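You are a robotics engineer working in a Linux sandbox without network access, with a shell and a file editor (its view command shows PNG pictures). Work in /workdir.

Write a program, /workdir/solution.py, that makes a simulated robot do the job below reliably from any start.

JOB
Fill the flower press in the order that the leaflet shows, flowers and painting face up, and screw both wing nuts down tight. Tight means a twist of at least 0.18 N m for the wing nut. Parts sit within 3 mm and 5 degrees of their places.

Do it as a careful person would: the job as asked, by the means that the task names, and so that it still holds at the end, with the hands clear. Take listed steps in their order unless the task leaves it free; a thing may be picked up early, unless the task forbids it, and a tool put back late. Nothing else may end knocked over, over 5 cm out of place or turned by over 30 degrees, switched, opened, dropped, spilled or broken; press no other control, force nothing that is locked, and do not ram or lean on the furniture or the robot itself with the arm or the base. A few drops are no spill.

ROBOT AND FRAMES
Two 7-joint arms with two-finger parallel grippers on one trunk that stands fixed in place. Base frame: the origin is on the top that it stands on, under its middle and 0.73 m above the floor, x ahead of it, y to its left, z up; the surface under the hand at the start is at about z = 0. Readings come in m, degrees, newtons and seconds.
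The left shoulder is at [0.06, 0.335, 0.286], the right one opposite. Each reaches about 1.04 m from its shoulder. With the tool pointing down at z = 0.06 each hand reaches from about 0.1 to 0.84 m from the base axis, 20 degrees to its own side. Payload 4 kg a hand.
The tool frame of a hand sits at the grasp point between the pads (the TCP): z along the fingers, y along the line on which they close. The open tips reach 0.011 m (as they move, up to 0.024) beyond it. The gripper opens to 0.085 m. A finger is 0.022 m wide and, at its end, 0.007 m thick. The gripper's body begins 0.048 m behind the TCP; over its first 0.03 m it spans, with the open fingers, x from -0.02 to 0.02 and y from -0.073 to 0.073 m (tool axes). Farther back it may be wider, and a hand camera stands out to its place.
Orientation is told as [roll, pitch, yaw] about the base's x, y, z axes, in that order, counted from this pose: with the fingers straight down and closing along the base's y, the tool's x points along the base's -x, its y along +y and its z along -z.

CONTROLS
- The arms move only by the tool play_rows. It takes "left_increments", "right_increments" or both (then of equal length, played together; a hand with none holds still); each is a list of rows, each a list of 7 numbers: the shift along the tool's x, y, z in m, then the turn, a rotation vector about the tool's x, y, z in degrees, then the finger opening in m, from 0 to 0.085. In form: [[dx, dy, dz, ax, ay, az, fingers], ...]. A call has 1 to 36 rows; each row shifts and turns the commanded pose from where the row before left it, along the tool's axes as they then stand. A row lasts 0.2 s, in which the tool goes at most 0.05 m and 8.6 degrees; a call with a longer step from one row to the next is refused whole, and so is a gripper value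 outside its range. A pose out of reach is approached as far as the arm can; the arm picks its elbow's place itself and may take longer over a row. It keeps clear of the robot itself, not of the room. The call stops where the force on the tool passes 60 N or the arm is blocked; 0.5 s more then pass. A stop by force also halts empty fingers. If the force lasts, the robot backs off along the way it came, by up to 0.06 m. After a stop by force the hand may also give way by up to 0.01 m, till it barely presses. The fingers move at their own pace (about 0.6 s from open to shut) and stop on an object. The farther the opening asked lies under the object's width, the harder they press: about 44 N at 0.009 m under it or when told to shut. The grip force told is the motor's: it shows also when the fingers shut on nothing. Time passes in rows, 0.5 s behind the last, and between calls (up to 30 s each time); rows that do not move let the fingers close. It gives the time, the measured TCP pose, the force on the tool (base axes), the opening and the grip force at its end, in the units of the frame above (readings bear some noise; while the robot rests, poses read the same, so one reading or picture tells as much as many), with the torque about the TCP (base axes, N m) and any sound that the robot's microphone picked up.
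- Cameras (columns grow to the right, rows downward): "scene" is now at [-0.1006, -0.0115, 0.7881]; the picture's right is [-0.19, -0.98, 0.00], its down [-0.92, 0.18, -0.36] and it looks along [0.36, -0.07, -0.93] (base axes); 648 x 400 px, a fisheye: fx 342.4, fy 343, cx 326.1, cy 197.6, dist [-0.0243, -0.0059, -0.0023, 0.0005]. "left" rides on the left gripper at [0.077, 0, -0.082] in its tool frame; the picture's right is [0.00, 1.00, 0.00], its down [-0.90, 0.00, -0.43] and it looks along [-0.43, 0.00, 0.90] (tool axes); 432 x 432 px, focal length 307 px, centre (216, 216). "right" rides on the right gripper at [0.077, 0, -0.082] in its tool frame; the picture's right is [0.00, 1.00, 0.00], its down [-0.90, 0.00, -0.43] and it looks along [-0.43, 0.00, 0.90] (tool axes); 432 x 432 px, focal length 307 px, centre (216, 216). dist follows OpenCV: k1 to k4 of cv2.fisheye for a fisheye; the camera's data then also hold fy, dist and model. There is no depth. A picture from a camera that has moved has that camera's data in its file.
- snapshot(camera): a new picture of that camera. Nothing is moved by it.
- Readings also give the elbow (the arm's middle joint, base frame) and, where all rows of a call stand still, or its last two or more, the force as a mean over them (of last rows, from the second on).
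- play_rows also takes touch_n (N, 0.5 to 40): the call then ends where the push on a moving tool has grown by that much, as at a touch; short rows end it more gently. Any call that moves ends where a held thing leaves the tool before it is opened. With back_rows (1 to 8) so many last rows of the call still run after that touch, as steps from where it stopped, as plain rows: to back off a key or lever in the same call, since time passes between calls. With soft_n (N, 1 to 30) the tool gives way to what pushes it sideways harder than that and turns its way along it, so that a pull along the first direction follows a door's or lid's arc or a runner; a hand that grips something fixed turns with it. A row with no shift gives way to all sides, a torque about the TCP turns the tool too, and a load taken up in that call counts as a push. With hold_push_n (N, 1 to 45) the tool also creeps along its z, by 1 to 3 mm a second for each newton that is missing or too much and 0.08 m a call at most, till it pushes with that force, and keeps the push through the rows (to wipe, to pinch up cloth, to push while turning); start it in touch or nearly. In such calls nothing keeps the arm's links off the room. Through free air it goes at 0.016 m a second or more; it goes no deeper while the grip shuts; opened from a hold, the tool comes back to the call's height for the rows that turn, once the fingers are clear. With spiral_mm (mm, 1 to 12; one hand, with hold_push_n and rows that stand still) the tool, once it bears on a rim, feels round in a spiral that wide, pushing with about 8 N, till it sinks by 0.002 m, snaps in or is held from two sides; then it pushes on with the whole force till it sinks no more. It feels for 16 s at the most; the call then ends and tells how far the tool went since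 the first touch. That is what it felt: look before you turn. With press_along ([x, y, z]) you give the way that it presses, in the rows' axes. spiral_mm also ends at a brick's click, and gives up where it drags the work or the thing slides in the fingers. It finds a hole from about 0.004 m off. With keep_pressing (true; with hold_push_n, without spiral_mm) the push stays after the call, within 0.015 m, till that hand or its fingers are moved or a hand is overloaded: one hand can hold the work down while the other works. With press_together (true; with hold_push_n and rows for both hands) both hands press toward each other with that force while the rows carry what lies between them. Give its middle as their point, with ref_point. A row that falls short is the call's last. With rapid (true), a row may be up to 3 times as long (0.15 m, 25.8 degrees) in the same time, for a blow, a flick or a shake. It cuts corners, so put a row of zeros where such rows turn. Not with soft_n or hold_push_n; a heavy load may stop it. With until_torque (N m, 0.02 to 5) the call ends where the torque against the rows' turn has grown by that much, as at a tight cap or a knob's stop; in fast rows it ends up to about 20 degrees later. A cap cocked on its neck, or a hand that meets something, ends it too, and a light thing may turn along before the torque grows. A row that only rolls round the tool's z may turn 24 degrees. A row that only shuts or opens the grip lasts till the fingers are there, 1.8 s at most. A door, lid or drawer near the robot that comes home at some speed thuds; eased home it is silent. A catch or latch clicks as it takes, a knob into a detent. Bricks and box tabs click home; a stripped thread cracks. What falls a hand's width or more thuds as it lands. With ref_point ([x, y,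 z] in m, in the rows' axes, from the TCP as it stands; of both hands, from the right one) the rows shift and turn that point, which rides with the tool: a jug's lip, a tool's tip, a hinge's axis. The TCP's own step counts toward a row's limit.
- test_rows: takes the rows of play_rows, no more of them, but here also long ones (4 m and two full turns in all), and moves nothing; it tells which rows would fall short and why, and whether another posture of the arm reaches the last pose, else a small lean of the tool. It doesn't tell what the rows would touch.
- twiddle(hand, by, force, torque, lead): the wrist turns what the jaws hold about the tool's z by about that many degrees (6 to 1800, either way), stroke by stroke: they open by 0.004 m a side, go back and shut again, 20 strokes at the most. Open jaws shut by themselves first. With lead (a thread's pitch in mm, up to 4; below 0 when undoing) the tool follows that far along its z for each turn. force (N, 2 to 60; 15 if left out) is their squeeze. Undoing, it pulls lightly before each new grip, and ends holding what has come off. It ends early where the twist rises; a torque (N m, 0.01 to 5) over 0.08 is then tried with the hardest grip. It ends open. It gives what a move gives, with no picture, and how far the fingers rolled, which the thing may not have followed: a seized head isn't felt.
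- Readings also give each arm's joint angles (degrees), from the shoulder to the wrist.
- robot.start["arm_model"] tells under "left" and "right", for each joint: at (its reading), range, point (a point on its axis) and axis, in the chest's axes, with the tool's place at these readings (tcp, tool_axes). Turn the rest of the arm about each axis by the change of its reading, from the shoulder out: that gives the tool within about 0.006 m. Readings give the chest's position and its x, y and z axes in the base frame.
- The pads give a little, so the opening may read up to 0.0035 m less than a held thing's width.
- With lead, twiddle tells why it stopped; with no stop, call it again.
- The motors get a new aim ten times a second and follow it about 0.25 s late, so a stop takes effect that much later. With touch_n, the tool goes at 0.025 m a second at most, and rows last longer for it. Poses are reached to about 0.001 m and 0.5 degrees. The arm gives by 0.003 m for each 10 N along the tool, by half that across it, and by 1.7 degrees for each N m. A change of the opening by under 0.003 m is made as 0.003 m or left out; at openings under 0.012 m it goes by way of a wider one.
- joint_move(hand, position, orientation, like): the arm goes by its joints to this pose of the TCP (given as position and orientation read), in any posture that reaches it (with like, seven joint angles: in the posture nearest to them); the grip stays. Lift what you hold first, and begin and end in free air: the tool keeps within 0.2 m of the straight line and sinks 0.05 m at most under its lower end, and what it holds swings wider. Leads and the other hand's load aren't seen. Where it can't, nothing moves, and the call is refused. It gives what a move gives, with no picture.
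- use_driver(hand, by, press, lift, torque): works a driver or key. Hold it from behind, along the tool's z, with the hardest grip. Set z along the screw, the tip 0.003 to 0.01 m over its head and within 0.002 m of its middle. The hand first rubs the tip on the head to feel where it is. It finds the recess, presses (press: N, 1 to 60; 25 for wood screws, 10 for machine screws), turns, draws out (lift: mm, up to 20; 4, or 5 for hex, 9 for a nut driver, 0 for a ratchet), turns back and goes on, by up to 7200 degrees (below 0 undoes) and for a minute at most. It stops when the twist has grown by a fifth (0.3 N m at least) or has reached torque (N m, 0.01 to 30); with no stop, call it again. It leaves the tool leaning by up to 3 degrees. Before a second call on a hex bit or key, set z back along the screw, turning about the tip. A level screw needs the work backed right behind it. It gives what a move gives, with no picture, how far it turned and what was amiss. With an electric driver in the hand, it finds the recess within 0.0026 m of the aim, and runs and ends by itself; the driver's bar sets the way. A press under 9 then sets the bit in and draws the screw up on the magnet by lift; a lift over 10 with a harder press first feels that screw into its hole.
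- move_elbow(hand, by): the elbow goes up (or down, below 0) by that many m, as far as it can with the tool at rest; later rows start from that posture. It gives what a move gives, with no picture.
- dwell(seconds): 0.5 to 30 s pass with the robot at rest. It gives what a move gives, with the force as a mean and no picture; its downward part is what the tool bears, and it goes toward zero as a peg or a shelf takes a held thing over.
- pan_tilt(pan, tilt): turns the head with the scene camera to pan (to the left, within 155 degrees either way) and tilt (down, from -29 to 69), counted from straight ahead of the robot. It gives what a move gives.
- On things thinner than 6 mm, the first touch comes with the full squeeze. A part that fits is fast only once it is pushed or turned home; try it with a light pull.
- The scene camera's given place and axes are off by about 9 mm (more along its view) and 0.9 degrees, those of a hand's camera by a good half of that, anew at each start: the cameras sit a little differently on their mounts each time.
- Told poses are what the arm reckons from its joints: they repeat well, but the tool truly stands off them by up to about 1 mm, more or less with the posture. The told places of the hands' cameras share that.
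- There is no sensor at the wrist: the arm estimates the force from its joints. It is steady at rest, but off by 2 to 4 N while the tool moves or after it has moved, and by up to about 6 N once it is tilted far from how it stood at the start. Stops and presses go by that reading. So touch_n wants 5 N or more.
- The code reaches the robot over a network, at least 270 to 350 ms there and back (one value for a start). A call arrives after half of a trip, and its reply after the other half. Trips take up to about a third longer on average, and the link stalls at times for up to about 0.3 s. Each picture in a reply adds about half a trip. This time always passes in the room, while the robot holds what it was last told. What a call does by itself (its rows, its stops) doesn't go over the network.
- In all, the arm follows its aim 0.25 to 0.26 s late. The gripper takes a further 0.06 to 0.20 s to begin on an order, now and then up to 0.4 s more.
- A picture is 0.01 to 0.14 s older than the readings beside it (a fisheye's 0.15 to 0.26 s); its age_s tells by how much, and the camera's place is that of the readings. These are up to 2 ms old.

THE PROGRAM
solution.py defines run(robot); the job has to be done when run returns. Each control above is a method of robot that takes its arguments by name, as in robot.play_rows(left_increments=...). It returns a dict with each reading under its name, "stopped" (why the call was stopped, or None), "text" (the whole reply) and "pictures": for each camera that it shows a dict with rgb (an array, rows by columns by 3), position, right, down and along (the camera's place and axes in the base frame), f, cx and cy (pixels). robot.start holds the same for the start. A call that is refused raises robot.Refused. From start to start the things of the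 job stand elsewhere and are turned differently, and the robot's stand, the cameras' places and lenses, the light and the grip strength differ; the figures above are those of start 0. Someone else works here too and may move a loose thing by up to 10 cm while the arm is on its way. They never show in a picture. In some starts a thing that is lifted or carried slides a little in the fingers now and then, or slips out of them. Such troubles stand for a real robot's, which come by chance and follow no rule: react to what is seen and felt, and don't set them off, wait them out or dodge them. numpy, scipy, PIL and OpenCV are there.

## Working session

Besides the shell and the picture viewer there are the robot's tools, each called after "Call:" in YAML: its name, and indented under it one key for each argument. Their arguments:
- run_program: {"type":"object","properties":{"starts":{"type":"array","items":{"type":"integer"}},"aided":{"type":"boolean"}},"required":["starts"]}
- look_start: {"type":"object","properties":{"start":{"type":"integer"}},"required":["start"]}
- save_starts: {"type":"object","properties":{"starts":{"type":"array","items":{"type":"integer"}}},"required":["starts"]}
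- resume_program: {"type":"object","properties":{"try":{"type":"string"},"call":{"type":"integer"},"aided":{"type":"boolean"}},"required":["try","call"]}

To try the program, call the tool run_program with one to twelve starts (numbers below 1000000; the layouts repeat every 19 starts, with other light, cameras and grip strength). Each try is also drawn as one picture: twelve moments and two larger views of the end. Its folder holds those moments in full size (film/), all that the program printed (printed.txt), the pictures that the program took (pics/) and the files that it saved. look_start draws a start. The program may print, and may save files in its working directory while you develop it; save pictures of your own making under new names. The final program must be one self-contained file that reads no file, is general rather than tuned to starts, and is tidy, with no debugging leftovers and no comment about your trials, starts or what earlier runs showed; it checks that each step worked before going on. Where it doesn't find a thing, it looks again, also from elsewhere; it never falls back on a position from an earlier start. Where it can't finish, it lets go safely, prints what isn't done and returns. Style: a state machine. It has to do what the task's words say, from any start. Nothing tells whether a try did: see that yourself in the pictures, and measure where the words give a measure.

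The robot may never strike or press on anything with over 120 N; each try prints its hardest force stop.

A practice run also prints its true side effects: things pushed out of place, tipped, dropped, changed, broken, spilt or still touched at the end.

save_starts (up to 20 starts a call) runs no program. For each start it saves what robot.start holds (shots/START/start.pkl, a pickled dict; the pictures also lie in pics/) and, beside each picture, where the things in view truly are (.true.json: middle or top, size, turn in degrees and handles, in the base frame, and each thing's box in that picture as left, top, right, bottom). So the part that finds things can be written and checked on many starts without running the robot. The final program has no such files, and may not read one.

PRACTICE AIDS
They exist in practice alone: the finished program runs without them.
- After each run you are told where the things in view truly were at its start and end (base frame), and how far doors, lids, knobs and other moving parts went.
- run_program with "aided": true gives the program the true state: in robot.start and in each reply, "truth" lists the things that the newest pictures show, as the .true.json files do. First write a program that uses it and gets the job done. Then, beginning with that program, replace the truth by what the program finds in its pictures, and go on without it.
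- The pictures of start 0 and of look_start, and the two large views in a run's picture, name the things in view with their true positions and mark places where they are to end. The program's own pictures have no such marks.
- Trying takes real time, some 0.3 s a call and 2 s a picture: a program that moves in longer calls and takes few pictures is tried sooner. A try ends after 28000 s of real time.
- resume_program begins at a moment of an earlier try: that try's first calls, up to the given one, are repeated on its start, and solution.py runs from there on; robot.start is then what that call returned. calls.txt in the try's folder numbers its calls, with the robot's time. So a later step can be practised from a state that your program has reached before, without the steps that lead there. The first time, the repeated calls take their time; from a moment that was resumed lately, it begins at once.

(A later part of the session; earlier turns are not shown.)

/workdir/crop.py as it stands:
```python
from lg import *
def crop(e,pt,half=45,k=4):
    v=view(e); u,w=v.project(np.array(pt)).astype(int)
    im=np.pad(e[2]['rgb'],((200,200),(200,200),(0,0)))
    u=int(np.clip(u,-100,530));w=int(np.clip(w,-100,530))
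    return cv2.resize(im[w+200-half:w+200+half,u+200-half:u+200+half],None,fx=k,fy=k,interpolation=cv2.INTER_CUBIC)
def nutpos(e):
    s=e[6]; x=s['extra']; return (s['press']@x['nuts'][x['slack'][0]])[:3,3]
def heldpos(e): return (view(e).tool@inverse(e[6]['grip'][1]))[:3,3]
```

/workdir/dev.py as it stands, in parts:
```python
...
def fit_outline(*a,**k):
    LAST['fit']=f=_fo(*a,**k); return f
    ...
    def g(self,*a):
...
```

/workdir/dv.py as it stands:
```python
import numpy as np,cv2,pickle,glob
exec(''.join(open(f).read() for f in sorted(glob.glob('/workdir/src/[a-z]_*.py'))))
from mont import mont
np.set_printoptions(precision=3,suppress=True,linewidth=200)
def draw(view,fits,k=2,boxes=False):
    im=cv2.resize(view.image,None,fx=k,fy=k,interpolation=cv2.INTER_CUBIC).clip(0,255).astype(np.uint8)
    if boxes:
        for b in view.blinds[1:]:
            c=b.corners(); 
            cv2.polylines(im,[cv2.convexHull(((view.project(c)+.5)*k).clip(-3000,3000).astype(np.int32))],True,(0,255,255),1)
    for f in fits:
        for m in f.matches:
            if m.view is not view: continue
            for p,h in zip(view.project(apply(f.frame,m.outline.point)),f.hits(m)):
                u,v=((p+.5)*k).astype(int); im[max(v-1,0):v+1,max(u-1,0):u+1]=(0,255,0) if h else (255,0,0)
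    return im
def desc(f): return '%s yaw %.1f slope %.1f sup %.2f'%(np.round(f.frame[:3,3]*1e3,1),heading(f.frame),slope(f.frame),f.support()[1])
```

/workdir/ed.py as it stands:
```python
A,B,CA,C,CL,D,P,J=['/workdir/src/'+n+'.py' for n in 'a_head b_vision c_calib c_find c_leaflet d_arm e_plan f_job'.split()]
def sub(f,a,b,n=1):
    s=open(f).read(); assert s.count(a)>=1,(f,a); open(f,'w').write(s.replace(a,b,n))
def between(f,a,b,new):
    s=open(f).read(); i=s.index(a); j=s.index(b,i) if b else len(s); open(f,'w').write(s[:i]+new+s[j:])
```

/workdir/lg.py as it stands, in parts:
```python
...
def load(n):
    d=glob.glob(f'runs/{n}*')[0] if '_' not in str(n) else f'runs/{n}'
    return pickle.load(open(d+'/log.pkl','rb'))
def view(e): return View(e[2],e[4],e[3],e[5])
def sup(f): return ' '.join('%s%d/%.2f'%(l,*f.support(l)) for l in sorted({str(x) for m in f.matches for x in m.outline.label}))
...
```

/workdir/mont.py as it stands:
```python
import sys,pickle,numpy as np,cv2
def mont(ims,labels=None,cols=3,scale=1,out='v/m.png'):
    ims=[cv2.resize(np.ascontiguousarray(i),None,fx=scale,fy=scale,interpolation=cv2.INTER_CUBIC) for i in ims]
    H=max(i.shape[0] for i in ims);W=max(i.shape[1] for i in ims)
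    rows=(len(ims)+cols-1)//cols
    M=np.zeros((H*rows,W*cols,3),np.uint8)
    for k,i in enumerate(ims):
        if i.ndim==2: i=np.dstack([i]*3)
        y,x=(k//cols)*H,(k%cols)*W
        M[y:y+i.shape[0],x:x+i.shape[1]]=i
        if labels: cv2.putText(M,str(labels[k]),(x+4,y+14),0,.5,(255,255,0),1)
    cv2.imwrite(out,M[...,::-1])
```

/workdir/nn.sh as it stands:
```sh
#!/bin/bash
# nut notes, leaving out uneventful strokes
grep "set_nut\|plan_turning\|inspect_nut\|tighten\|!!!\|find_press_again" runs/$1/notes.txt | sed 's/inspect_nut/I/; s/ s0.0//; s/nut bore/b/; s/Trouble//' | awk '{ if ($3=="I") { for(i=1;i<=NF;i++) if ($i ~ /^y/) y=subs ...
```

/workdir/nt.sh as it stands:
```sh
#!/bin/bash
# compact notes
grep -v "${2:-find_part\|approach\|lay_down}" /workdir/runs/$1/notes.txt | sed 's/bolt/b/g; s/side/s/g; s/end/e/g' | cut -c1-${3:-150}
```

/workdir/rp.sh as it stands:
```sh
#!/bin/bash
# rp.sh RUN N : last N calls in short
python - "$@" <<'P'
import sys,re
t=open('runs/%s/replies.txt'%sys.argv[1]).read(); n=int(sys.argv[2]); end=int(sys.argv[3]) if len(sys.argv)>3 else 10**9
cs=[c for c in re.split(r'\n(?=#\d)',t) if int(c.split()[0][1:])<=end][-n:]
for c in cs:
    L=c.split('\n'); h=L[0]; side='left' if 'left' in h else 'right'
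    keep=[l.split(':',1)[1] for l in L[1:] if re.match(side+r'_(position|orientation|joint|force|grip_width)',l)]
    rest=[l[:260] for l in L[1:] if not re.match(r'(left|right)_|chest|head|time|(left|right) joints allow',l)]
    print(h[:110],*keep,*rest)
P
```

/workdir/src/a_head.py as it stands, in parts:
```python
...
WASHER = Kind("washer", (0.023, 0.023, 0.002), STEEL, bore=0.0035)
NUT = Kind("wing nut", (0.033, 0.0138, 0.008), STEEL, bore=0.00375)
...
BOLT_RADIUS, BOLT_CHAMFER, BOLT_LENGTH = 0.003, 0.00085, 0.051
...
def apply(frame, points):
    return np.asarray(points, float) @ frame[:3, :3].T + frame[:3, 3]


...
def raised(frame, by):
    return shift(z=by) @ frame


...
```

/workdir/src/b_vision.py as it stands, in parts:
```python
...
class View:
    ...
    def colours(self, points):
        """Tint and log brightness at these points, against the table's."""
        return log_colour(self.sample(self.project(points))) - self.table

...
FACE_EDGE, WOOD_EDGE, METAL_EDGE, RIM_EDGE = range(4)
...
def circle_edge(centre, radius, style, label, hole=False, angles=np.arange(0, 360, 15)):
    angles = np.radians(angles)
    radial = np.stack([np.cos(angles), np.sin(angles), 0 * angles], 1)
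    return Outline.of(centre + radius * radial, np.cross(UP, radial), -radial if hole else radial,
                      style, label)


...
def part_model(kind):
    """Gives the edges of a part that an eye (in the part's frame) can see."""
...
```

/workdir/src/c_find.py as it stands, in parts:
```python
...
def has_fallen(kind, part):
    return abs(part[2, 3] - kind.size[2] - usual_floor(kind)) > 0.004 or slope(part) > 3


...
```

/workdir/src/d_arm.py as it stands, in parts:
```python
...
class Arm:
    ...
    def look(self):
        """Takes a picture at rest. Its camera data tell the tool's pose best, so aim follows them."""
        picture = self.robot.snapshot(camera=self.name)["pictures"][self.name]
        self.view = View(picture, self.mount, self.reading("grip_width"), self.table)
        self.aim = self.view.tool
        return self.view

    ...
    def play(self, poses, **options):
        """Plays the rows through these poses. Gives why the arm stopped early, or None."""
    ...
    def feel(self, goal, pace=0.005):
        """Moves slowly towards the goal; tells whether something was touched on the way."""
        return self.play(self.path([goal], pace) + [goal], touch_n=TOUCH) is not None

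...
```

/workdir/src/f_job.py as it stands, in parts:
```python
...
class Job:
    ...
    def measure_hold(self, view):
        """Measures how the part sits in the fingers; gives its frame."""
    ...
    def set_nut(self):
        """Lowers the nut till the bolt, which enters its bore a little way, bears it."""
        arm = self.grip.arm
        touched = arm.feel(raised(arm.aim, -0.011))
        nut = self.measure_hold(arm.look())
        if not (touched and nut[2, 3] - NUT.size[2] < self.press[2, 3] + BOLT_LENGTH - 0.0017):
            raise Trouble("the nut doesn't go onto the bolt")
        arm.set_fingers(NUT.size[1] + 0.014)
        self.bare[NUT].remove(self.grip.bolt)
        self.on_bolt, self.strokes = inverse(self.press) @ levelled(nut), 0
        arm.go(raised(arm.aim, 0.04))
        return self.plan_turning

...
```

```bash
cd /workdir; cat src/c_find.py; cat lg.py
```

```text
# ---------------------------------------------------------------- finding parts

WORK_AREA = ((0.02, 0.62), (-0.82, 0.92))
CELL, FINE_CELL = 0.0025, 0.0007
ALL_FLOORS = (0.0, 0.011, 0.02, 0.032, 0.044, 0.055, 0.067)


def patch_scores(layers, size):
    """How well a patch of this size stands out on all four sides, at each cell.

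    The layers are likeness, likeness weighted by brightness, and being in view.
    """
    length, width = (2 * int(round(side / CELL / 2 - 0.7)) + 1 for side in size[:2])
    mean = lambda window: cv2.blur(layers, window, borderType=cv2.BORDER_CONSTANT)
    inside = mean((length, width))
    in_view = np.maximum(inside[..., 2], 1e-3)
    level = np.maximum(inside[..., 1], 1e-3) / in_view
    contrasts = []
    for strip, away, axis in ((mean((length, 2)), width // 2 + 3, 0), (mean((2, width)), length // 2 + 3, 1)):
        for outside in (np.roll(strip, -away, axis), np.roll(strip, away - 1, axis)):
            contrast = 1 - outside[..., 1] / np.maximum(outside[..., 2], 1e-3) / level
            contrasts.append(np.where(outside[..., 2] > 0.3, contrast, 0.3))
    contrast = (np.min(contrasts, 0) + np.mean(contrasts, 0)) / 2
    return inside[..., 0] / np.sqrt(in_view) * contrast * (in_view > 0.55)


def candidates(view, kind, height, blinds=(), least=0.25):
    """Level poses at which a patch of this kind's tint and size stands out, best first."""
    points = grid(*(np.arange(*span, CELL) for span in WORK_AREA), height)
    seen = view.sees(points, blinds)
    colours = view.colours(points)
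    member = likeness(colours, kind.tint) * seen
    rows, columns = np.nonzero(cv2.blur(member, (9, 9)) > 0.5)
    if not len(rows):
        return []
    layers = np.dstack([member, member * np.exp(2 * colours[..., 2]), seen]).astype(np.float32)
    middle = np.array([columns.min() + columns.max(), rows.min() + rows.max()]) / 2
    side = int(np.hypot(np.ptp(columns), np.ptp(rows))) + 50
    found = []
    for yaw in range(0, 180, 5):
        axes = turn(yaw)[:2, :2]
        to_grid = np.c_[axes, middle - axes @ [side / 2, side / 2]]
        score = patch_scores(cv2.warpAffine(layers, to_grid, (side, side),
                                            flags=cv2.INTER_LINEAR | cv2.WARP_INVERSE_MAP), kind.size)
        for row, column in np.argwhere((score > least) & (score == cv2.dilate(score, np.ones((15, 15))))):
            x, y = points[0, 0, :2] + CELL * (to_grid @ [column, row, 1])
            found.append((score[row, column], x, y, yaw))
    best = []
    for _, x, y, yaw in sorted(found, reverse=True):
        if not any(slab(other, kind.size, 0.012).covers((x, y)) for other in best):
            best.append(shift(x, y, height) @ turn(yaw))
    return best


def painted_share(view, frame, kind, xs, ys, blinds=()):
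    """The share of a patch of the face that lacks the kind's tint; nan where it is out of view."""
    points = apply(frame, grid(np.linspace(*xs, 24), np.linspace(*ys, 12)))
    seen = view.sees(points, blinds)
    if seen.mean() < 0.4:
        return np.nan
    return 1 - likeness(view.colours(points), kind.tint, 0.15)[seen].mean()


def head_first(view, frame, kind):
    """The frame with x towards the head of the picture on the face, or None if none shows."""
    ways = (frame, frame @ turn(180))
    shares = [painted_share(view, way, kind, *kind.mark) for way in ways]
    return ways[int(np.argmax(shares))] if abs(shares[0] - shares[1]) > 0.12 else None


def along_wings(view, frame):
    """A nut's frame with x along its wings, and how clearly their crests stand out."""
    yaws = np.arange(-90, 90, 3)
    crest = np.array([[side * r, aside, z] for aside in (0, -0.003, 0.003)
                      for r, z in WING_CREST for side in (-1, 1)])
    on, *beside = np.split(view.colours(np.array([apply(frame @ turn(yaw), crest) for yaw in yaws])), 3, axis=1)
    contrast = np.min([np.tanh(np.linalg.norm((on - off) * [3, 3, 1.5], axis=2)) for off in beside], 0)
    steel = likeness(on, STEEL, 0.17) - sum(likeness(off, STEEL, 0.17) for off in beside) / 4
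    score = (contrast + steel).mean(1) / 2
    score = sum(weight * np.roll(score, by) for by, weight in enumerate((1, 2, 3, 2, 1), -2)) / 9
    return frame @ turn(yaws[score.argmax()]), score.max()


def has_edges(kind, fit):
    """Whether the edges of this kind of part were found where the fit has them."""
    if kind in RINGS:
        return fit.shows("rim", 8, 0.6) and fit.shows("bore", 12, 0.6)
    details = {BASE: ("bolt+", "bolt-"), BLOCK: ("end+", "end-")}.get(kind, ("hole+", "hole-"))
    shown = [fit.shows(label, 6, 0.45) for label in details if fit.support(label)[0] >= 6]
    return (fit.shows("", 50, 0.7) and fit.shows("side", 25, 0.6) and fit.shows("end", 6, 0.6)
            and any(shown) and (all(shown) or kind is BASE))


def shows_held(kind, fit):
    """Whether enough of a part in the fingers was found to tell how it sits."""
    if kind in RINGS:
        return fit.shows("", 24, 0.55) and fit.shows("rim", 6, 0.4)
    return fit.shows("", 40, 0.65) and (fit.shows("hole", 12, 0.6) or fit.shows("end", 6, 0.6))


def shows_press(fit):
    return fit.shows("", 50, 0.65) and sum(fit.shows(label, 15) for label in ("side", "bolt+", "bolt-")) > 1


def has_colours(kind, view, frame, blinds=()):
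    """Whether the face at this frame has this kind's tint, and as much paint as it should."""
    if kind in RINGS:
        face = circle_edge((0, 0, 0), (kind.bore + kind.size[1] / 2) / 2, FACE_EDGE, "").point
        red, blue, _ = np.median(view.colours(apply(frame, face)[None])[0], 0)
        return 0.06 < red < 0.45 and -0.14 < blue < 0.3
    length, width = 0.45 * kind.size[0], 0.42 * kind.size[1]
    painted = painted_share(view, frame, kind, (-length, length), (-width, width), blinds)
    return (0.08 < painted < 0.55) if kind is TOP else painted < (0.25 if kind is PAD else 0.5)


def usual_floor(kind):
    """The height of what a loose part of this kind is laid out on."""
    return PEG_HEIGHT if kind in RINGS else REST_HEIGHT if kind in SHEETS else 0.0


def has_fallen(kind, part):
    return abs(part[2, 3] - kind.size[2] - usual_floor(kind)) > 0.004 or slope(part) > 3


def measure_part(views, kind, guess, blinds=()):
    """The fit of a loose part that lies near guess, level if that fits, or None."""
    attempts, reaches = (play(0.01, 0.004, 0.3, 5), play(0.015, 0.015, 10, 6)), (9, 6, 3.5, 2.5, 2)
    if kind in RINGS:
        height = 0.006 if has_fallen(kind, guess) else 0.0004
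        attempts, reaches = (play(0.003, height, 0.3, 0.3), play(0.003, 0.006, 10, 0.3)), (5, 3, 2, 2)
    for slack in attempts:
        fit = fit_outline(views, part_model(kind), guess, slack, reaches, blinds)
        if (has_edges(kind, fit) and has_colours(kind, views[0], fit.frame, blinds)
                and -0.008 < fit.frame[2, 3] - kind.size[2] < 0.075):
            if kind is NUT:
                fit.frame, clearness = along_wings(views[0], fit.frame)
                return fit if clearness > 0.45 else None
            return fit
    return None


def triangulate(views, kind, frame, blinds=()):
    """The fit of a part that the first view shows at this frame, though at no sure height, or None."""
    eye, fits = views[0].eye, []
    for height in np.arange(0, 0.072, 0.005) + kind.size[2]:
        place = eye + (frame[:3, 3] - eye) * (height - eye[2]) / (frame[2, 3] - eye[2])
        fit = measure_part(views, kind, pose(frame[:3, :3], place), blinds)
        fits += [fit] if fit else []
    return max(fits, key=lambda fit: fit.support()[1], default=None)


def lies_on_press(view, kind, place, press):
    """Whether a layer or washer is seen at its place on the press."""
    if kind is WASHER:
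        model, edge = part_model(kind), "rim"
    else:
        model, edge = lambda eye: Outline.join(slab_outline(kind, eye)), "side"
    fit = fit_outline([view], model, place, play(0.001, 0.0004, 0.15, 0.7), (4, 2.5, 2), bolt_boxes(press))
    return (fit.shows(edge, 12, 0.5) and apart(fit.frame, place) < 0.004
            and (kind is WASHER or has_colours(kind, view, fit.frame)))


def measure_board(views, guesses):
    """The level frame of the top board on the press, near one of these guesses, or None."""
    fits = [fit_outline(views, board_outline, guess, play(0.005, 0.002, 0.3, 3)) for guess in guesses]
    fit = max(fits, key=lambda fit: fit.support()[1])
    return levelled(fit.frame) if fit.shows("side", 40, 0.7) else None


def measure_nut(views, guess):
    """The level frame of a nut that sits on a bolt near guess, or None."""
    fits = [fit_outline(views, part_model(NUT), guess, play(0.003, 0.002, 0.3, 0.3), (6, 4, 2.5, 2),
                        start=guess @ shift(x, y)) for x, y in itertools.product((-0.002, 0, 0.002), repeat=2)]
    fit = max(fits, key=lambda fit: fit.support()[1])
    return levelled(fit.frame) if fit.shows("", 20 * len(views), 0.5) else None


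def measure_bolt(views, foot, stack):
    """The frame of the foot of a bare bolt that stands near this one, or None."""
    def model(eye):
        face = circle_edge((0, 0, BOLT_LENGTH), BOLT_RADIUS - BOLT_CHAMFER, FACE_EDGE, "face")
        return Outline.join([face, *bolt_outline(0, stack + 0.006, eye)[:3]])

    fits = [fit_outline(views, model, foot, play(0.002, 0.0015, 0.05, 0.05), (2.5, 2, 2), start=foot @ shift(x, y))
            for x, y in itertools.product(np.linspace(-0.003, 0.003, 7), (-0.001, 0, 0.001))]
    fit = max(fits, key=lambda fit: fit.support("face")[1] + fit.support()[1])
    return fit.frame if fit.shows("", 25, 0.5) else None


def ring_candidates(view, kind, height, blinds=()):
    """Level poses at which the picture has edges like this kind of ring's two circles, best first."""
    rays = unit((grid((0, view.image.shape[1]), (0, view.image.shape[0]))[..., :2].reshape(4, 2) - view.centre)
                / view.focal @ view.camera[:3, :2].T + view.camera[:3, 2])
    corners = view.eye[:2] + rays[:, :2] * ((height - view.eye[2]) / np.minimum(rays[:, 2:], -0.6))
    points = grid(*(np.arange(low, high, FINE_CELL) for low, high in zip(corners.min(0), corners.max(0))), height)
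    colours = cv2.GaussianBlur(view.colours(points) * np.float32([2, 2, 1]), (0, 0), 0.7)
    along_y, along_x = np.gradient(colours, axis=(0, 1))
    strength = (along_x ** 2 + along_y ** 2).sum(-1) + 0.03 ** 2
    seen = view.sees(points, blinds)
    edges = (along_x ** 2 - along_y ** 2, 2 * along_x * along_y)
    offsets = grid(*[np.arange(-20, 21) * FINE_CELL] * 2)
    radii, angles = np.linalg.norm(offsets, axis=-1), 2 * np.arctan2(offsets[..., 1], offsets[..., 0])
    circles = [np.exp(-((radii - radius) / FINE_CELL) ** 2) for radius in (kind.bore, kind.size[1] / 2)]
    weights = 0.3 * circles[0] / circles[0].sum() + 0.7 * circles[1] / circles[1].sum()
    score = sum(cv2.filter2D(edge.sum(-1) / strength * seen, -1, weights * wave(angles))
                for edge, wave in zip(edges, (np.cos, np.sin)))
    peaks = (score > 0.42) & (score == cv2.dilate(score, np.ones((15, 15))))
    return [shift(*point) for point in points[peaks][np.argsort(-score[peaks])[:4]]]


def spot_parts(view, kind, blinds=(), floors=None):
    """Fits of the loose parts of this kind in the view, on floors of these heights or the usual one."""
    if kind in RINGS and not floors:
        guesses = [at_height(levelled(block.frame @ shift(x)), PEG_HEIGHT + kind.size[2])
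                   for block in spot_parts(view, BLOCK, blinds) for x in (-PEG_X, PEG_X)]
    else:
        search = ring_candidates if kind in RINGS else candidates
        guesses = [guess for floor in floors or [usual_floor(kind)]
                   for guess in search(view, kind, floor + kind.size[2], blinds)]
    fits = []
    for guess in guesses:
        fit = None if any(apart(guess, other.frame) < 0.012 for other in fits) else measure_part(
            [view], kind, guess, blinds)
        if fit and all(apart(fit.frame, other.frame) > 0.02 for other in fits):
            fits.append(fit)
    return fits


def spot_press(view, top, stack, bare, blinds=()):
    """The base's frame under a stack of this height with this kind of part on top, or None."""
    for guess in candidates(view, top, BASE.size[2] + stack, blinds):
        if top is TOP:
            board = measure_board([view], [guess])
            if board is not None:
                return raised(board, -stack)
        else:
            fit = fit_outline([view], press_model(stack, bare), raised(guess, -stack), play(0.01, 0.002, 0.3, 5))
            if shows_press(fit):
                return fit.frame
    return None


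def likely_places(view, kind, blinds=()):
    """Rough poses of this kind of part in a picture from afar, the likeliest first."""
    places = candidates(view, kind, usual_floor(kind) + kind.size[2], blinds, least=0.3 if kind in BLOTTERS else 0.5)
    if kind in (TOP, BASE, PAD):
        painted = lambda place: painted_share(view, place, kind, (-0.04, 0.04), (-0.018, 0.018)) > 0.1
        places = [place for place in places if painted(place) == (kind is TOP)]
    return places[:4]
from dv import *
KINDS={k.name:k for k in (*SHEETS,TOP,BASE,BLOCK,WASHER,NUT)}
def load(n):
    d=glob.glob(f'runs/{n}*')[0] if '_' not in str(n) else f'runs/{n}'
    return pickle.load(open(d+'/log.pkl','rb'))
def view(e): return View(e[2],e[4],e[3],e[5])
def sup(f): return ' '.join('%s%d/%.2f'%(l,*f.support(l)) for l in sorted({str(x) for m in f.matches for x in m.outline.label}))
if __name__=='__main__':
    import sys
    L,S=load(sys.argv[1]); idx=eval('np.r_['+sys.argv[2]+']')
    mont([L[i][2]['rgb'] for i in idx],['%d %s'%(i,L[i][0]) for i in idx],int(sys.argv[3]) if len(sys.argv)>3 else 4,float(sys.argv[4]) if len(sys.argv)>4 else 1)
```

```bash
cd /workdir; python lg.py 032_start1 108:117,126 5 0.75; ./rp.sh 032_start1 9 388
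```

```text
#373 carry_ring test_rows {'right_increments': 16} every row is in reach
#374 carry_ring play_rows {'right_increments': 14}  [0.3128, 0.2306, 0.1222]  [0.0, 8.1, -96.7]  [0.1, 1.0, -1.3]  0.0136  [74.4, 46.0, 19.4, 74.4, -20.6, 55.3, 32.6]
#376 carry_ring play_rows {'right_increments': 6}  [0.2035, 0.2445, 0.1231]  [0.0, 7.6, -96.8]  [1.0, 1.6, -0.1]  0.0136  [86.9, 43.3, 20.8, 80.0, -19.7, 52.5, 22.0]
#378 line_up play_rows {'right_increments': 6}  [0.2666, 0.2982, 0.098]  [0.1, 7.8, -97.3]  [-0.3, 1.0, -0.1]  0.0136  [79.6, 53.6, 19.3, 62.9, -20.2, 58.9, 23.4]
#380 line_up play_rows {'right_increments': 5}  [0.2664, 0.2988, 0.0978]  [0.1, 7.7, -97.3]  [0.0, 1.1, 0.4]  0.0136  [79.6, 53.7, 19.2, 62.7, -20.1, 59.0, 23.3]
#382 line_up play_rows {'right_increments': 5}  [0.2659, 0.2987, 0.0976]  [-0.4, 7.6, -96.9]  [-0.2, 1.8, -0.1]  0.0136  [79.1, 53.8, 18.7, 62.4, -20.2, 59.4, 23.9]
#384 line_up play_rows {'right_increments': 5}  [0.2662, 0.2995, 0.0966]  [0.1, 7.6, -97.3]  [-0.2, 0.9, -0.5]  0.0136  [79.5, 53.9, 19.0, 62.4, -19.9, 59.1, 23.1]
#386 set_nut play_rows {'right_increments': 4, 'touch_n': 6.0}  [0.2661, 0.2992, 0.0891]  [0.0, 7.7, -97.3]  [-0.3, -0.9, 3.6]  0.0136  [79.4, 54.3, 18.7, 63.0, -20.0, 58.0, 23.3]
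#388 recover play_rows {'right_increments': 4}  [0.2662, 0.2994, 0.1477]  [0.1, 7.6, -97.3]  [0.2, 0.9, -3.5]  0.0136  [80.1, 51.0, 20.9, 58.8, -19.8, 65.7, 22.3]
```

View /workdir/v/m.png

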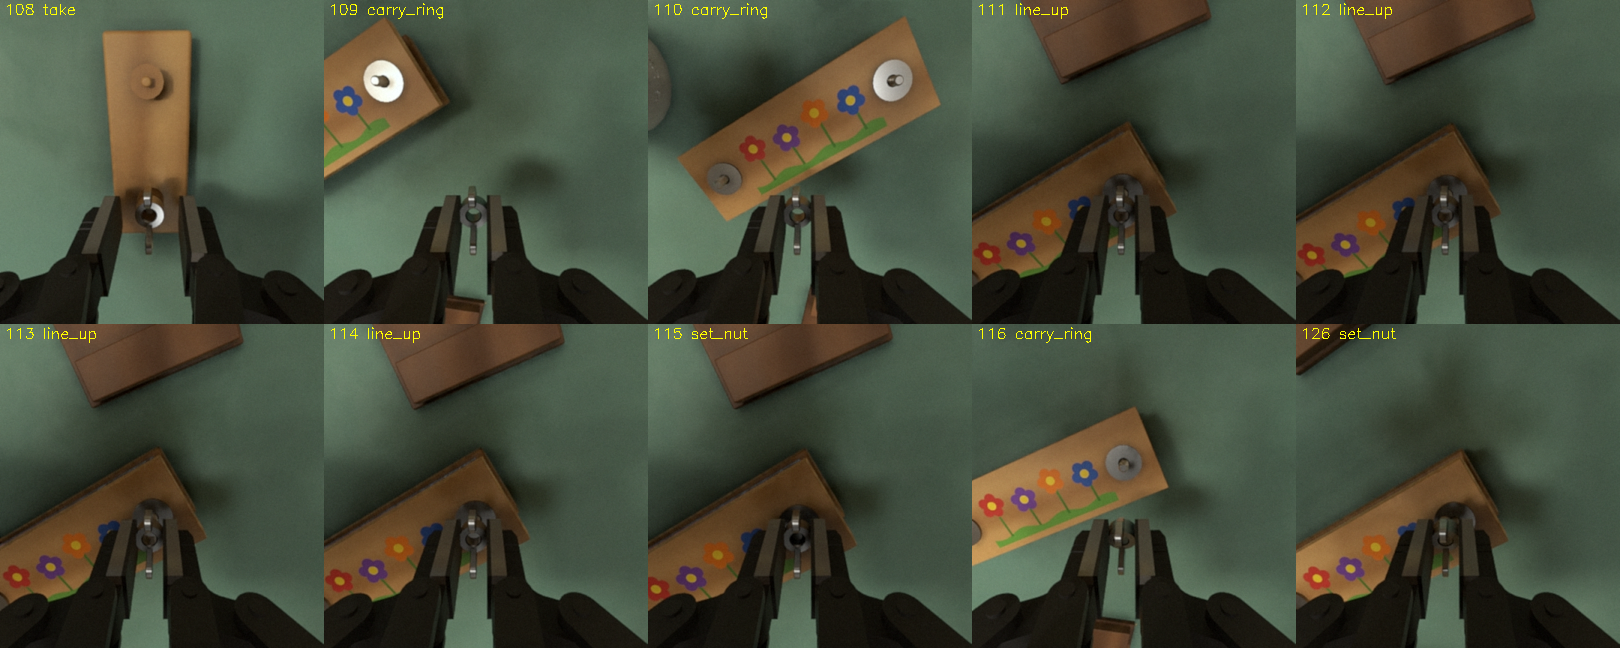

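```bash
cd /workdir; grep -A26 "^#386 " runs/032_start1/replies.txt | grep -v "^left\|chest"; grep -h "set_nut" runs/027_*/notes.txt runs/032_start10/notes.txt | cut -c1-140; for r in 027_start8 027_start14 032_start10; do for c in $(grep "^#.* set_nut .*touch_n" runs/$r/replies.txt | cut -d' ' -f1 | tr -d '#'); do ./rp.sh $r 2 $c; done; done
```

```text
#386 set_nut play_rows {'right_increments': 4, 'touch_n': 6.0}
time: 647.5
right_position: [0.2661, 0.2992, 0.0891]
right_orientation: [0.0, 7.7, -97.3]
right_force: [-0.3, -0.9, 3.6]
right_moment: [-0.05, 0.05, -0.05]
right_grip_width: 0.0136
right_finger_force: 37.7
right_joint angles: [79.4, 54.3, 18.7, 63.0, -20.0, 58.0, 23.3]
right_elbow: [0.129, 0.006, 0.5302]
right joints allow a turn about the tool's z of: [220.0, -190.0]
head pan, tilt: [-0.1, 54.0]
#388 recover play_rows {'right_increments': 4}
time: 649.5
640 c365 set_nut [104:105] moved [0.   0.   2.58] [0.   0.   0.37]
1127 c618 set_nut [157:158] moved [0.   0.   3.84] [0.   0.   0.34]
660 c377 set_nut [109:110] moved [0.   0.   3.86] [0.   0.   0.29]
633 c365 set_nut [110:111] moved [0.   0.   4.21] [0.   0.   0.27]
1005 c547 set_nut [145:146] moved [0.  0.  3.9] [0.   0.   0.47]
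586 c357 set_nut [112:113] gap 5.8 hold [-2.9  0.5 17.3] y-0.0 s7.2 bore18/0.78 rim17/0.88
1034 c586 set_nut [150:151] gap 6.1 hold [11.6 -0.  15.5] y-180.0 s28.3 bore24/0.79 rim19/1.00
#360 line_up play_rows {'right_increments': 6}  [0.3421, -0.0044, 0.0974]  [0.1, 8.0, -80.1]  [-1.1, 2.8, 1.5]  0.0137  [65.4, 31.9, 29.8, 112.7, -35.5, 40.3, 87.6]
#362 set_nut play_rows {'right_increments': 4, 'touch_n': 6.0}  [0.3426, -0.0042, 0.0886]  [0.2, 8.0, -80.1]  [1.1, 3.4, 3.2]  0.0137  [65.5, 33.1, 30.2, 113.1, -37.6, 39.4, 89.6] stopped in row 4 (right hand): the force on the tool changed by as much as was asked; the commanded pose now lies on the row's line, as far along as the tool got
#542 line_up play_rows {'left_increments': 6}  [0.2139, 0.0057, 0.0978]  [0.1, 7.7, 60.0]  [-0.7, -0.8, 0.1]  0.0137  [55.1, 24.0, -4.4, 123.9, -10.4, 28.8, 69.9]
#544 set_nut play_rows {'left_increments': 4, 'touch_n': 6.0}  [0.2137, 0.0053, 0.0891]  [0.1, 7.7, 60.0]  [-1.0, -1.4, 1.1]  0.0137  [54.9, 25.3, -4.8, 124.4, -10.5, 27.1, 70.1] stopped in row 4 (left hand): the force on the tool changed by as much as was asked; the commanded pose now lies on the row's line, as far along as the tool got
#360 line_up play_rows {'right_increments': 5}  [0.2429, -0.1908, 0.0947]  [-0.2, 7.7, 19.4]  [0.2, 0.9, -0.7]  0.0136  [-6.4, 29.4, -54.4, 134.5, 32.9, 39.7, 126.1]
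#362 set_nut play_rows {'right_increments': 4, 'touch_n': 6.0}  [0.2431, -0.1903, 0.0887]  [-0.2, 7.7, 19.4]  [0.7, 0.8, 0.6]  0.0136  [-5.1, 30.2, -53.0, 134.8, 34.3, 38.6, 124.8] stopped in row 4 (right hand): the force on the tool changed by as much as was asked; the commanded pose now lies on the row's line, as far along as the tool got
#613 line_up play_rows {'left_increments': 6}  [0.1912, -0.0978, 0.097]  [-0.1, 7.2, 32.9]  [-0.3, -0.3, 0.9]  0.0136  [36.6, 43.7, -49.6, 104.2, 35.3, 46.9, 45.8]
#615 set_nut play_rows {'left_increments': 4, 'touch_n': 6.0}  [0.1918, -0.0976, 0.0892]  [-0.2, 7.2, 32.9]  [0.3, -0.2, 0.1]  0.0136  [37.0, 44.4, -48.8, 104.6, 36.0, 45.8, 45.4] stopped in row 4 (left hand): the force on the tool changed by as much as was asked; the commanded pose now lies on the row's line, as far along as the tool got
#352 line_up play_rows {'right_increments': 5}  [0.2337, 0.1538, 0.0965]  [0.2, 7.3, -57.9]  [-0.1, -0.7, -0.8]  0.0136  [64.9, 38.1, -2.6, 94.8, -6.3, 42.9, 59.7]
#354 set_nut play_rows {'right_increments': 4, 'touch_n': 6.0}  [0.2338, 0.1536, 0.088]  [0.3, 7.3, -57.8]  [-0.9, -0.8, -0.1]  0.0136  [64.8, 38.9, -2.8, 95.2, -6.2, 41.7, 59.8] stopped in row 4 (right hand): the force on the tool changed by as much as was asked; the commanded pose now lies on the row's line, as far along as the tool got
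#581 line_up play_rows {'left_increments': 5}  [0.1337, 0.2248, 0.0947]  [0.0, 28.1, -33.3]  [0.3, -1.0, 0.6]  0.0136  [3.9, 37.9, -54.7, 136.7, 24.0, 49.8, 133.6]
#583 set_nut play_rows {'left_increments': 4, 'touch_n': 6.0}  [0.134, 0.2249, 0.0864]  [0.0, 28.2, -33.3]  [-0.7, -1.9, 1.9]  0.0136  [5.0, 39.2, -53.3, 137.0, 25.5, 48.3, 132.6] stopped in row 4 (left hand): the force on the tool changed by as much as was asked; the commanded pose now lies on the row's line, as far along as the tool got
```

```bash
cd /workdir; python - <<'E'
from ed import *
sub(J,'''        touched = arm.feel(raised(arm.aim, -0.011))
        nut = self.measure_hold(arm.look())
        if not (touched and nut[2, 3] - NUT.size[2] < self.press[2, 3] + BOLT_LENGTH - 0.0017):
''','''        arm.feel(raised(arm.aim, -0.014))
        nut = self.measure_hold(arm.look())
        if not 0.002 < self.press[2, 3] + BOLT_LENGTH - (nut[2, 3] - NUT.size[2]) < 0.0075:
''')
E
./nt.sh 032_start6 'zzz' 150 | grep -n -B3 -A14 "slipped" | head -40;  ./nt.sh 032_start6 'zzz' 150 | tail -45 | head -18
```

```text
77-472 c259 plan [73:73] top board [ 412.7 -104.4   11.5] y139.0 s0.0 left pitch 8 cost 0.9
78-478 c261 approach [73:74] [ 411.5 -105.    10.5] y139.0 s0.1
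79-486 c265 take [74:74] w 0.0559 f 18.8 hold [ 2.7  0.  13.1] y180.0 s8.0
80:!!! carry: Lost('the part has slipped out of the fingers')
81-490 c271 carry [74:74] [ 228.8 -223.8   16. ] y164.5 s0.0 hold [ 2.7  0.  13.1] y180.0 s8.0
82-493 c273 recover [74:74] 
83-496 c276 survey_press [74:75] [ 227.5 -224.2   13.7] y164.4 s0.2
84-496 c276 go_on [75:75] 
85-504 c282 find_part [75:77] 
86-504 c283 plan [77:77] top board [ 411.6 -104.1   10.7] y139.0 s0.1 left pitch 8 cost 0.9
87-508 c285 approach [77:78] [ 411.6 -103.8   10.3] y138.9 s0.1
88-516 c289 take [78:78] w 0.0559 f 18.7 hold [ 2.7  0.  13.1] y180.0 s8.0
89-521 c296 carry [78:79] [ 227.2 -224.4   15.7] y164.6 s0.2 hold [ 3.1 -0.  12.7] y-179.8 s8.1
90-524 c298 line_up [79:80] hold [ 3.1  0.3 12.6] y180.0 s8.1 e-17/0.94 hole+13/1.00 hole-24/0.96 s+38/0.92 s-39/1.00
91-526 c300 thread [80:81] hold [ 3.1  0.1 12.6] y-179.9 s8.0 e-17/1.00 hole+13/1.00 hole-24/0.92 s+38/0.95 s-38/1.00
92-532 c303 lay_down [81:81] 
93-532 c304 check_place [81:82] e+17/1.00 e-17/1.00 s+53/1.00 s-53/1.00
94-535 c307 find_part [82:83] 
532 c303 lay_down [81:81] 
532 c304 check_place [81:82] e+17/1.00 e-17/1.00 s+53/1.00 s-53/1.00
535 c307 find_part [82:83] 
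544 c309 plan [83:83] washer [ 463.6 -303.1   23. ] y94.8 s0.0 right pitch 16 cost 0.7
!!! approach: Trouble("the washer isn't where it was")
550 c311 approach [83:84] [ 463.6 -303.1   23. ] y94.8 s0.0
554 c313 recover [84:84] 
554 c313 go_on [84:84] 
556 c316 find_part [84:85] 
556 c317 plan [85:85] washer [ 464.5 -302.2   23. ] y95.0 s0.0 right pitch 16 cost 0.7
!!! approach: Trouble("the washer isn't where it was")
559 c319 approach [85:86] [ 464.5 -302.2   23. ] y95.0 s0.0
562 c321 recover [86:86] 
562 c321 go_on [86:86] 
564 c324 find_part [86:87] 
564 c325 plan [87:87] washer [ 464.4 -302.4   23. ] y94.9 s0.0 right pitch 16 cost 0.7
!!! approach: Trouble("the washer isn't where it was")
568 c327 approach [87:88] [ 464.4 -302.4   23. ] y94.9 s0.0
```

```bash
cd /workdir; cat dv.py | head -50; python lg.py 032_start6 82:86 4 0.9; python - <<'E'
from lg import *
L,S=load('032_start6')
for i in (83,85):
    v=view(L[i]); g=L[i][6]['part']
    for sl in (play(0.003,0.0004,.3,.3),play(.003,.006,10,.3)):
        f=fit_outline([v],part_model(WASHER),g,sl,(5,3,2,2)); print(sup(f),f.frame[:3,3]-g[:3,3])
        face = circle_edge((0, 0, 0), (WASHER.bore + WASHER.size[1] / 2) / 2, FACE_EDGE, "").point
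        print(np.median(v.colours(apply(f.frame, face)[None])[0], 0))
E
```

```text
import numpy as np,cv2,pickle,glob
exec(''.join(open(f).read() for f in sorted(glob.glob('/workdir/src/[a-z]_*.py'))))
from mont import mont
np.set_printoptions(precision=3,suppress=True,linewidth=200)
def draw(view,fits,k=2,boxes=False):
    im=cv2.resize(view.image,None,fx=k,fy=k,interpolation=cv2.INTER_CUBIC).clip(0,255).astype(np.uint8)
    if boxes:
        for b in view.blinds[1:]:
            c=b.corners(); 
            cv2.polylines(im,[cv2.convexHull(((view.project(c)+.5)*k).clip(-3000,3000).astype(np.int32))],True,(0,255,255),1)
    for f in fits:
        for m in f.matches:
            if m.view is not view: continue
            for p,h in zip(view.project(apply(f.frame,m.outline.point)),f.hits(m)):
                u,v=((p+.5)*k).astype(int); im[max(v-1,0):v+1,max(u-1,0):u+1]=(0,255,0) if h else (255,0,0)
    return im
def desc(f): return '%s yaw %.1f slope %.1f sup %.2f'%(np.round(f.frame[:3,3]*1e3,1),heading(f.frame),slope(f.frame),f.support()[1])
bore24/1.00 rim36/0.75 [ 0.001  0.001 -0.   ]
[ 0.4   -0.193 -0.71 ]
bore24/1.00 rim36/0.75 [ 0.001  0.001 -0.001]
[ 0.401 -0.193 -0.71 ]
bore24/1.00 rim36/0.58 [ 0. -0. -0.]
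[ 0.393 -0.186 -0.707]
bore24/1.00 rim36/0.61 [ 0.    -0.    -0.002]
[ 0.394 -0.184 -0.711]
```

View /workdir/v/m.png

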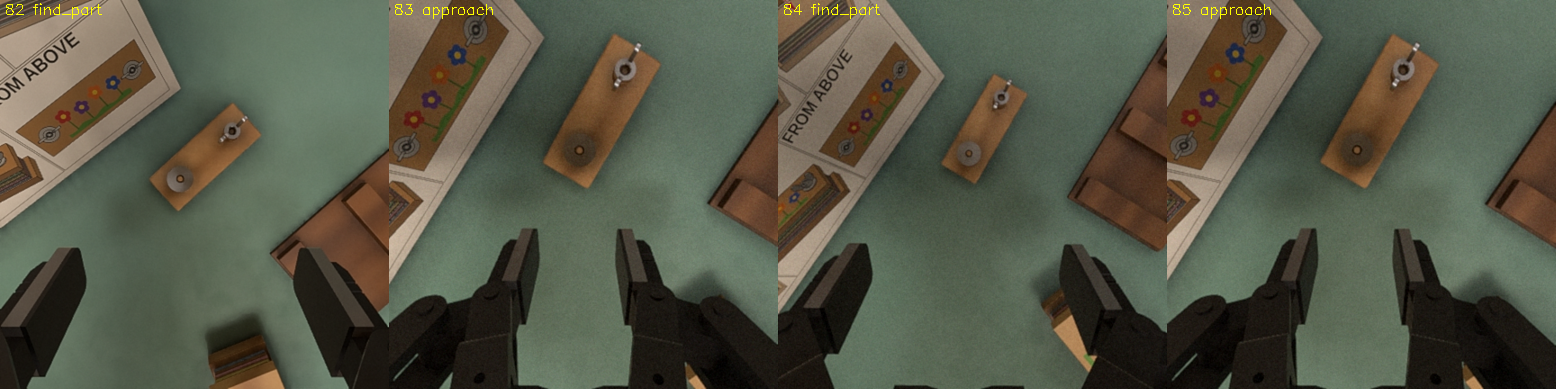

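```bash
cd /workdir; python - <<'E'
from ed import *
sub(C,'''        red, blue, _ = np.median(view.colours(apply(frame, face)[None])[0], 0)
        return 0.06 < red < 0.45 and -0.14 < blue < 0.3
''','''        red, blue, light = np.median(view.colours(apply(frame, face)[None])[0], 0)
        grey, mirrors_the_hand = 0.06 < red < 0.45 and -0.14 < blue < 0.3, light < -0.55
        return grey or mirrors_the_hand or not has_fallen(kind, frame)
''')
E
./nn.sh 032_start10 170; grep -c . runs/032_start10/notes.txt; grep "steady\|survey" runs/032_start10/notes.txt; cat t33.py | head -30
```

```text
586 c357 set_nut [112:113] gap 5.8 hold [-2.9  0.5 17.3] y-0.0 s7.2 bore18/0.78 rim17/0.88
594 c360 plan_turning [113:113] right span 195 j7 -42
600 c363 I [113:115] [176.9 184.7  15.8] y-28.4 gap 6.4
!!! I: PressMoved("the press isn't where it was")
627 c375 I [115:117] [176.9 184.7  15.8] y-28.4 gap 6.4
643 c383 plan_turning [118:118] right span 195 j7 -45
650 c386 I [118:120] [175.2 184.8  15.7] y-28.4 gap 3.4
695 c408 tighten [122:122] idle 0.01 0:-.01 10:-.06 30:-.13 30:-.12 30:-.02 30:-.01 30:.03 20:-.03 w0.0032
708 c415 I [122:124] [172.1 184.9  15.7] y-28.8 gap 1.9
727 c425 tighten [124:124] idle 0.01 0:-.09 10:-.01 30:-.08 30:-.01 30:-.15 30:.01 30:.00 20:.03 w0.0032
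740 c432 I [124:126] [174.9 186.3  15.6] y-29.4 gap 2.2
784 c454 tighten [128:128] idle 0.01 0:-.02 10:.08 30:-.02 30:.04 30:-.01 30:.03 30:.02 20:.05 w0.0032
798 c461 I [128:130] [172.6 184.1  15.6] y-28.7 gap 3.1
890 c505 tighten [136:136] idle 0.02 0:.01 10:.01 30:.05 30:-.04 30:.14 30:-.02 30:-.01 20:.01 w0.0032
903 c512 I [136:138] [174.7 186.8  16.5] y-29.6 gap 0.2
922 c522 tighten [138:138] idle 0.02 0:.00 10:.16 30:.04 30:.09 30:.07 30:.01 30:-.01 20:.15 w0.0036
933 c528 I [138:140] [174.5 188.3  16. ] y-29.1 gap -1.3
952 c538 tighten [140:140] idle 0.02 0:.13 10:.03 30:.04 30:.18 30:.01 30:-.01 30:.04 20:.08 w0.0036
965 c545 I [140:142] [173.2 189.1  15.9] y-28.5 gap 0.2
984 c556 tighten [142:142] idle 0.02 0:.00 10:.07 30:.04 30:.09 30:.12 30:.35 10:.42 10:.39 -6:-.10 w0.0052
996 c563 I [142:144] [175.8 197.2  16.4] y-33.2 gap -0.8
1034 c586 set_nut [150:151] gap 6.1 hold [11.6 -0.  15.5] y-180.0 s28.3 bore24/0.79 rim19/1.00
!!! plan_turning: ('no arm can turn the nut')
1041 c598 plan_turning [151:151] right span 195 j7 142
!!! plan_turning: ('no arm can turn the nut')
1041 c609 plan_turning [151:151] right span 195 j7 142
!!! plan_turning: ('no arm can turn the nut')
1041 c620 plan_turning [151:151] right span 195 j7 142
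!!! plan_turning: ('no arm can turn the nut')
1041 c631 plan_turning [151:151] right span 195 j7 142
!!! plan_turning: ('no arm can turn the nut')
1041 c642 plan_turning [151:151] right span 195 j7 142
!!! plan_turning: ('no arm can turn the nut')
1041 c653 plan_turning [151:151] right span 195 j7 142
!!! plan_turning: ('no arm can turn the nut')
1041 c664 plan_turning [151:151] right span 195 j7 142
208
600 c363 steady_press [115:115] NO STOP
633 c380 survey_press [117:118] [176.8 184.5  14.8] y-28.3 s0.0
650 c386 steady_press [120:120] NO STOP
from crop import *
import time
# ring search on all far views; along_wings; lies_on_press
for r in ('027_start8','027_start10','027_start14','027_start16'):
    L,S=load(r); t=time.time(); n=0
    for i,e in enumerate(L):
        s=e[6]
        if e[0] in('find_part','find_press_again') and s['steps'] and s['steps'][0] in('washer','wing nut') and i<110 or (r=='027_start10' and i==91):
            v=view(e); bl=[Box(s['leaflet'], (-0.01, -0.22, -0.2), (0.31, 0.22, 0.004))]; n+=1; o=[]
            for k in RINGS:
                a=spot_parts(v,k,bl); b=spot_parts(v,k,bl,ALL_FLOORS)
                o+=[k.name[:2]+':']+['peg']*len(a)+[str(np.round(f.frame[:3,3]*1e3).astype(int)) for f in b]
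            if len(o)>2: print(r[-2:],i,*o)
    print((time.time()-t)/n)
```

```bash
cd /workdir; ./nt.sh 032_start10 'pinch\|end_stroke' 130 | sed -n '/set_nut/,/leave_nut/p' | head -48; python lg.py 032_start10 113:118,122:125 4 0.9
```

```text
586 c357 set_nut [112:113] gap 5.8 hold [-2.9  0.5 17.3] y-0.0 s7.2 bore18/0.78 rim17/0.88
594 c360 plan_turning [113:113] right span 195 j7 -42
600 c363 inspect_nut [113:115] [176.9 184.7  15.8] y-28.4 s0.0 gap 6.4
600 c363 steady_press [115:115] NO STOP
614 c368 run_down [115:115] idle 0.01 0:.05 57:.04 57:-.08 w0.0028
!!! inspect_nut: PressMoved("the press isn't where it was")
627 c375 inspect_nut [115:117] [176.9 184.7  15.8] y-28.4 s0.0 gap 6.4
631 c377 recover [117:117] 
633 c380 survey_press [117:118] [176.8 184.5  14.8] y-28.3 s0.0
633 c380 go_on [118:118] 
643 c383 plan_turning [118:118] right span 195 j7 -45
650 c386 inspect_nut [118:120] [175.2 184.8  15.7] y-28.4 s0.0 gap 3.4
650 c386 steady_press [120:120] NO STOP
663 c391 run_down [120:120] idle 0.01 0:-.21 90:-.05 90:.06 w0.0032
676 c398 inspect_nut [120:122] [173.9 184.4  15.8] y-28.4 s0.0 gap 0.9
695 c408 tighten [122:122] idle 0.01 0:-.01 10:-.06 30:-.13 30:-.12 30:-.02 30:-.01 30:.03 20:-.03 w0.0032
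708 c415 inspect_nut [122:124] [172.1 184.9  15.7] y-28.8 s0.0 gap 1.9
727 c425 tighten [124:124] idle 0.01 0:-.09 10:-.01 30:-.08 30:-.01 30:-.15 30:.01 30:.00 20:.03 w0.0032
740 c432 inspect_nut [124:126] [174.9 186.3  15.6] y-29.4 s0.0 gap 2.2
753 c437 run_down [126:126] idle 0.01 0:-.11 90:.02 90:.03 w0.0032
766 c444 inspect_nut [126:128] [172.3 184.3  15.9] y-28.1 s0.0 gap 1.9
784 c454 tighten [128:128] idle 0.01 0:-.02 10:.08 30:-.02 30:.04 30:-.01 30:.03 30:.02 20:.05 w0.0032
798 c461 inspect_nut [128:130] [172.6 184.1  15.6] y-28.7 s0.0 gap 3.1
810 c466 run_down [130:130] idle 0.00 0:.07 90:-.03 90:-.05 w0.0028
821 c472 inspect_nut [130:132] [173.  184.2  15.7] y-29.3 s0.0 gap 2.5
834 c477 run_down [132:132] idle 0.00 0:.05 90:.03 90:-.02 w0.0028
847 c484 inspect_nut [132:134] [173.6 184.7  16.1] y-29.6 s0.0 gap 2.1
860 c489 run_down [134:134] idle 0.02 0:-.02 90:.14 90:.08 w0.0028
871 c495 inspect_nut [134:136] [173.4 184.3  16.5] y-29.8 s0.0 gap 0.9
890 c505 tighten [136:136] idle 0.02 0:.01 10:.01 30:.05 30:-.04 30:.14 30:-.02 30:-.01 20:.01 w0.0032
903 c512 inspect_nut [136:138] [174.7 186.8  16.5] y-29.6 s0.0 gap 0.2
922 c522 tighten [138:138] idle 0.02 0:.00 10:.16 30:.04 30:.09 30:.07 30:.01 30:-.01 20:.15 w0.0036
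933 c528 inspect_nut [138:140] [174.5 188.3  16. ] y-29.1 s0.0 gap -1.3
952 c538 tighten [140:140] idle 0.02 0:.13 10:.03 30:.04 30:.18 30:.01 30:-.01 30:.04 20:.08 w0.0036
965 c545 inspect_nut [140:142] [173.2 189.1  15.9] y-28.5 s0.0 gap 0.2
984 c556 tighten [142:142] idle 0.02 0:.00 10:.07 30:.04 30:.09 30:.12 30:.35 10:.42 10:.39 -6:-.10 w0.0052
996 c563 inspect_nut [142:144] [175.8 197.2  16.4] y-33.2 s0.0 gap -0.8
996 c563 leave_nut [144:144] 
1034 c586 set_nut [150:151] gap 6.1 hold [11.6 -0.  15.5] y-180.0 s28.3 bore24/0.79 rim19/1.00
!!! plan_turning: Trouble('no arm can turn the nut')
1041 c598 plan_turning [151:151] right span 195 j7 142
1041 c598 recover [151:151] 
1041 c598 go_on [151:151] 
!!! plan_turning: Trouble('no arm can turn the nut')
1041 c609 plan_turning [151:151] right span 195 j7 142
1041 c609 recover [151:151] 
1041 c609 go_on [151:151] 
!!! plan_turning: Trouble('no arm can turn the nut')
```

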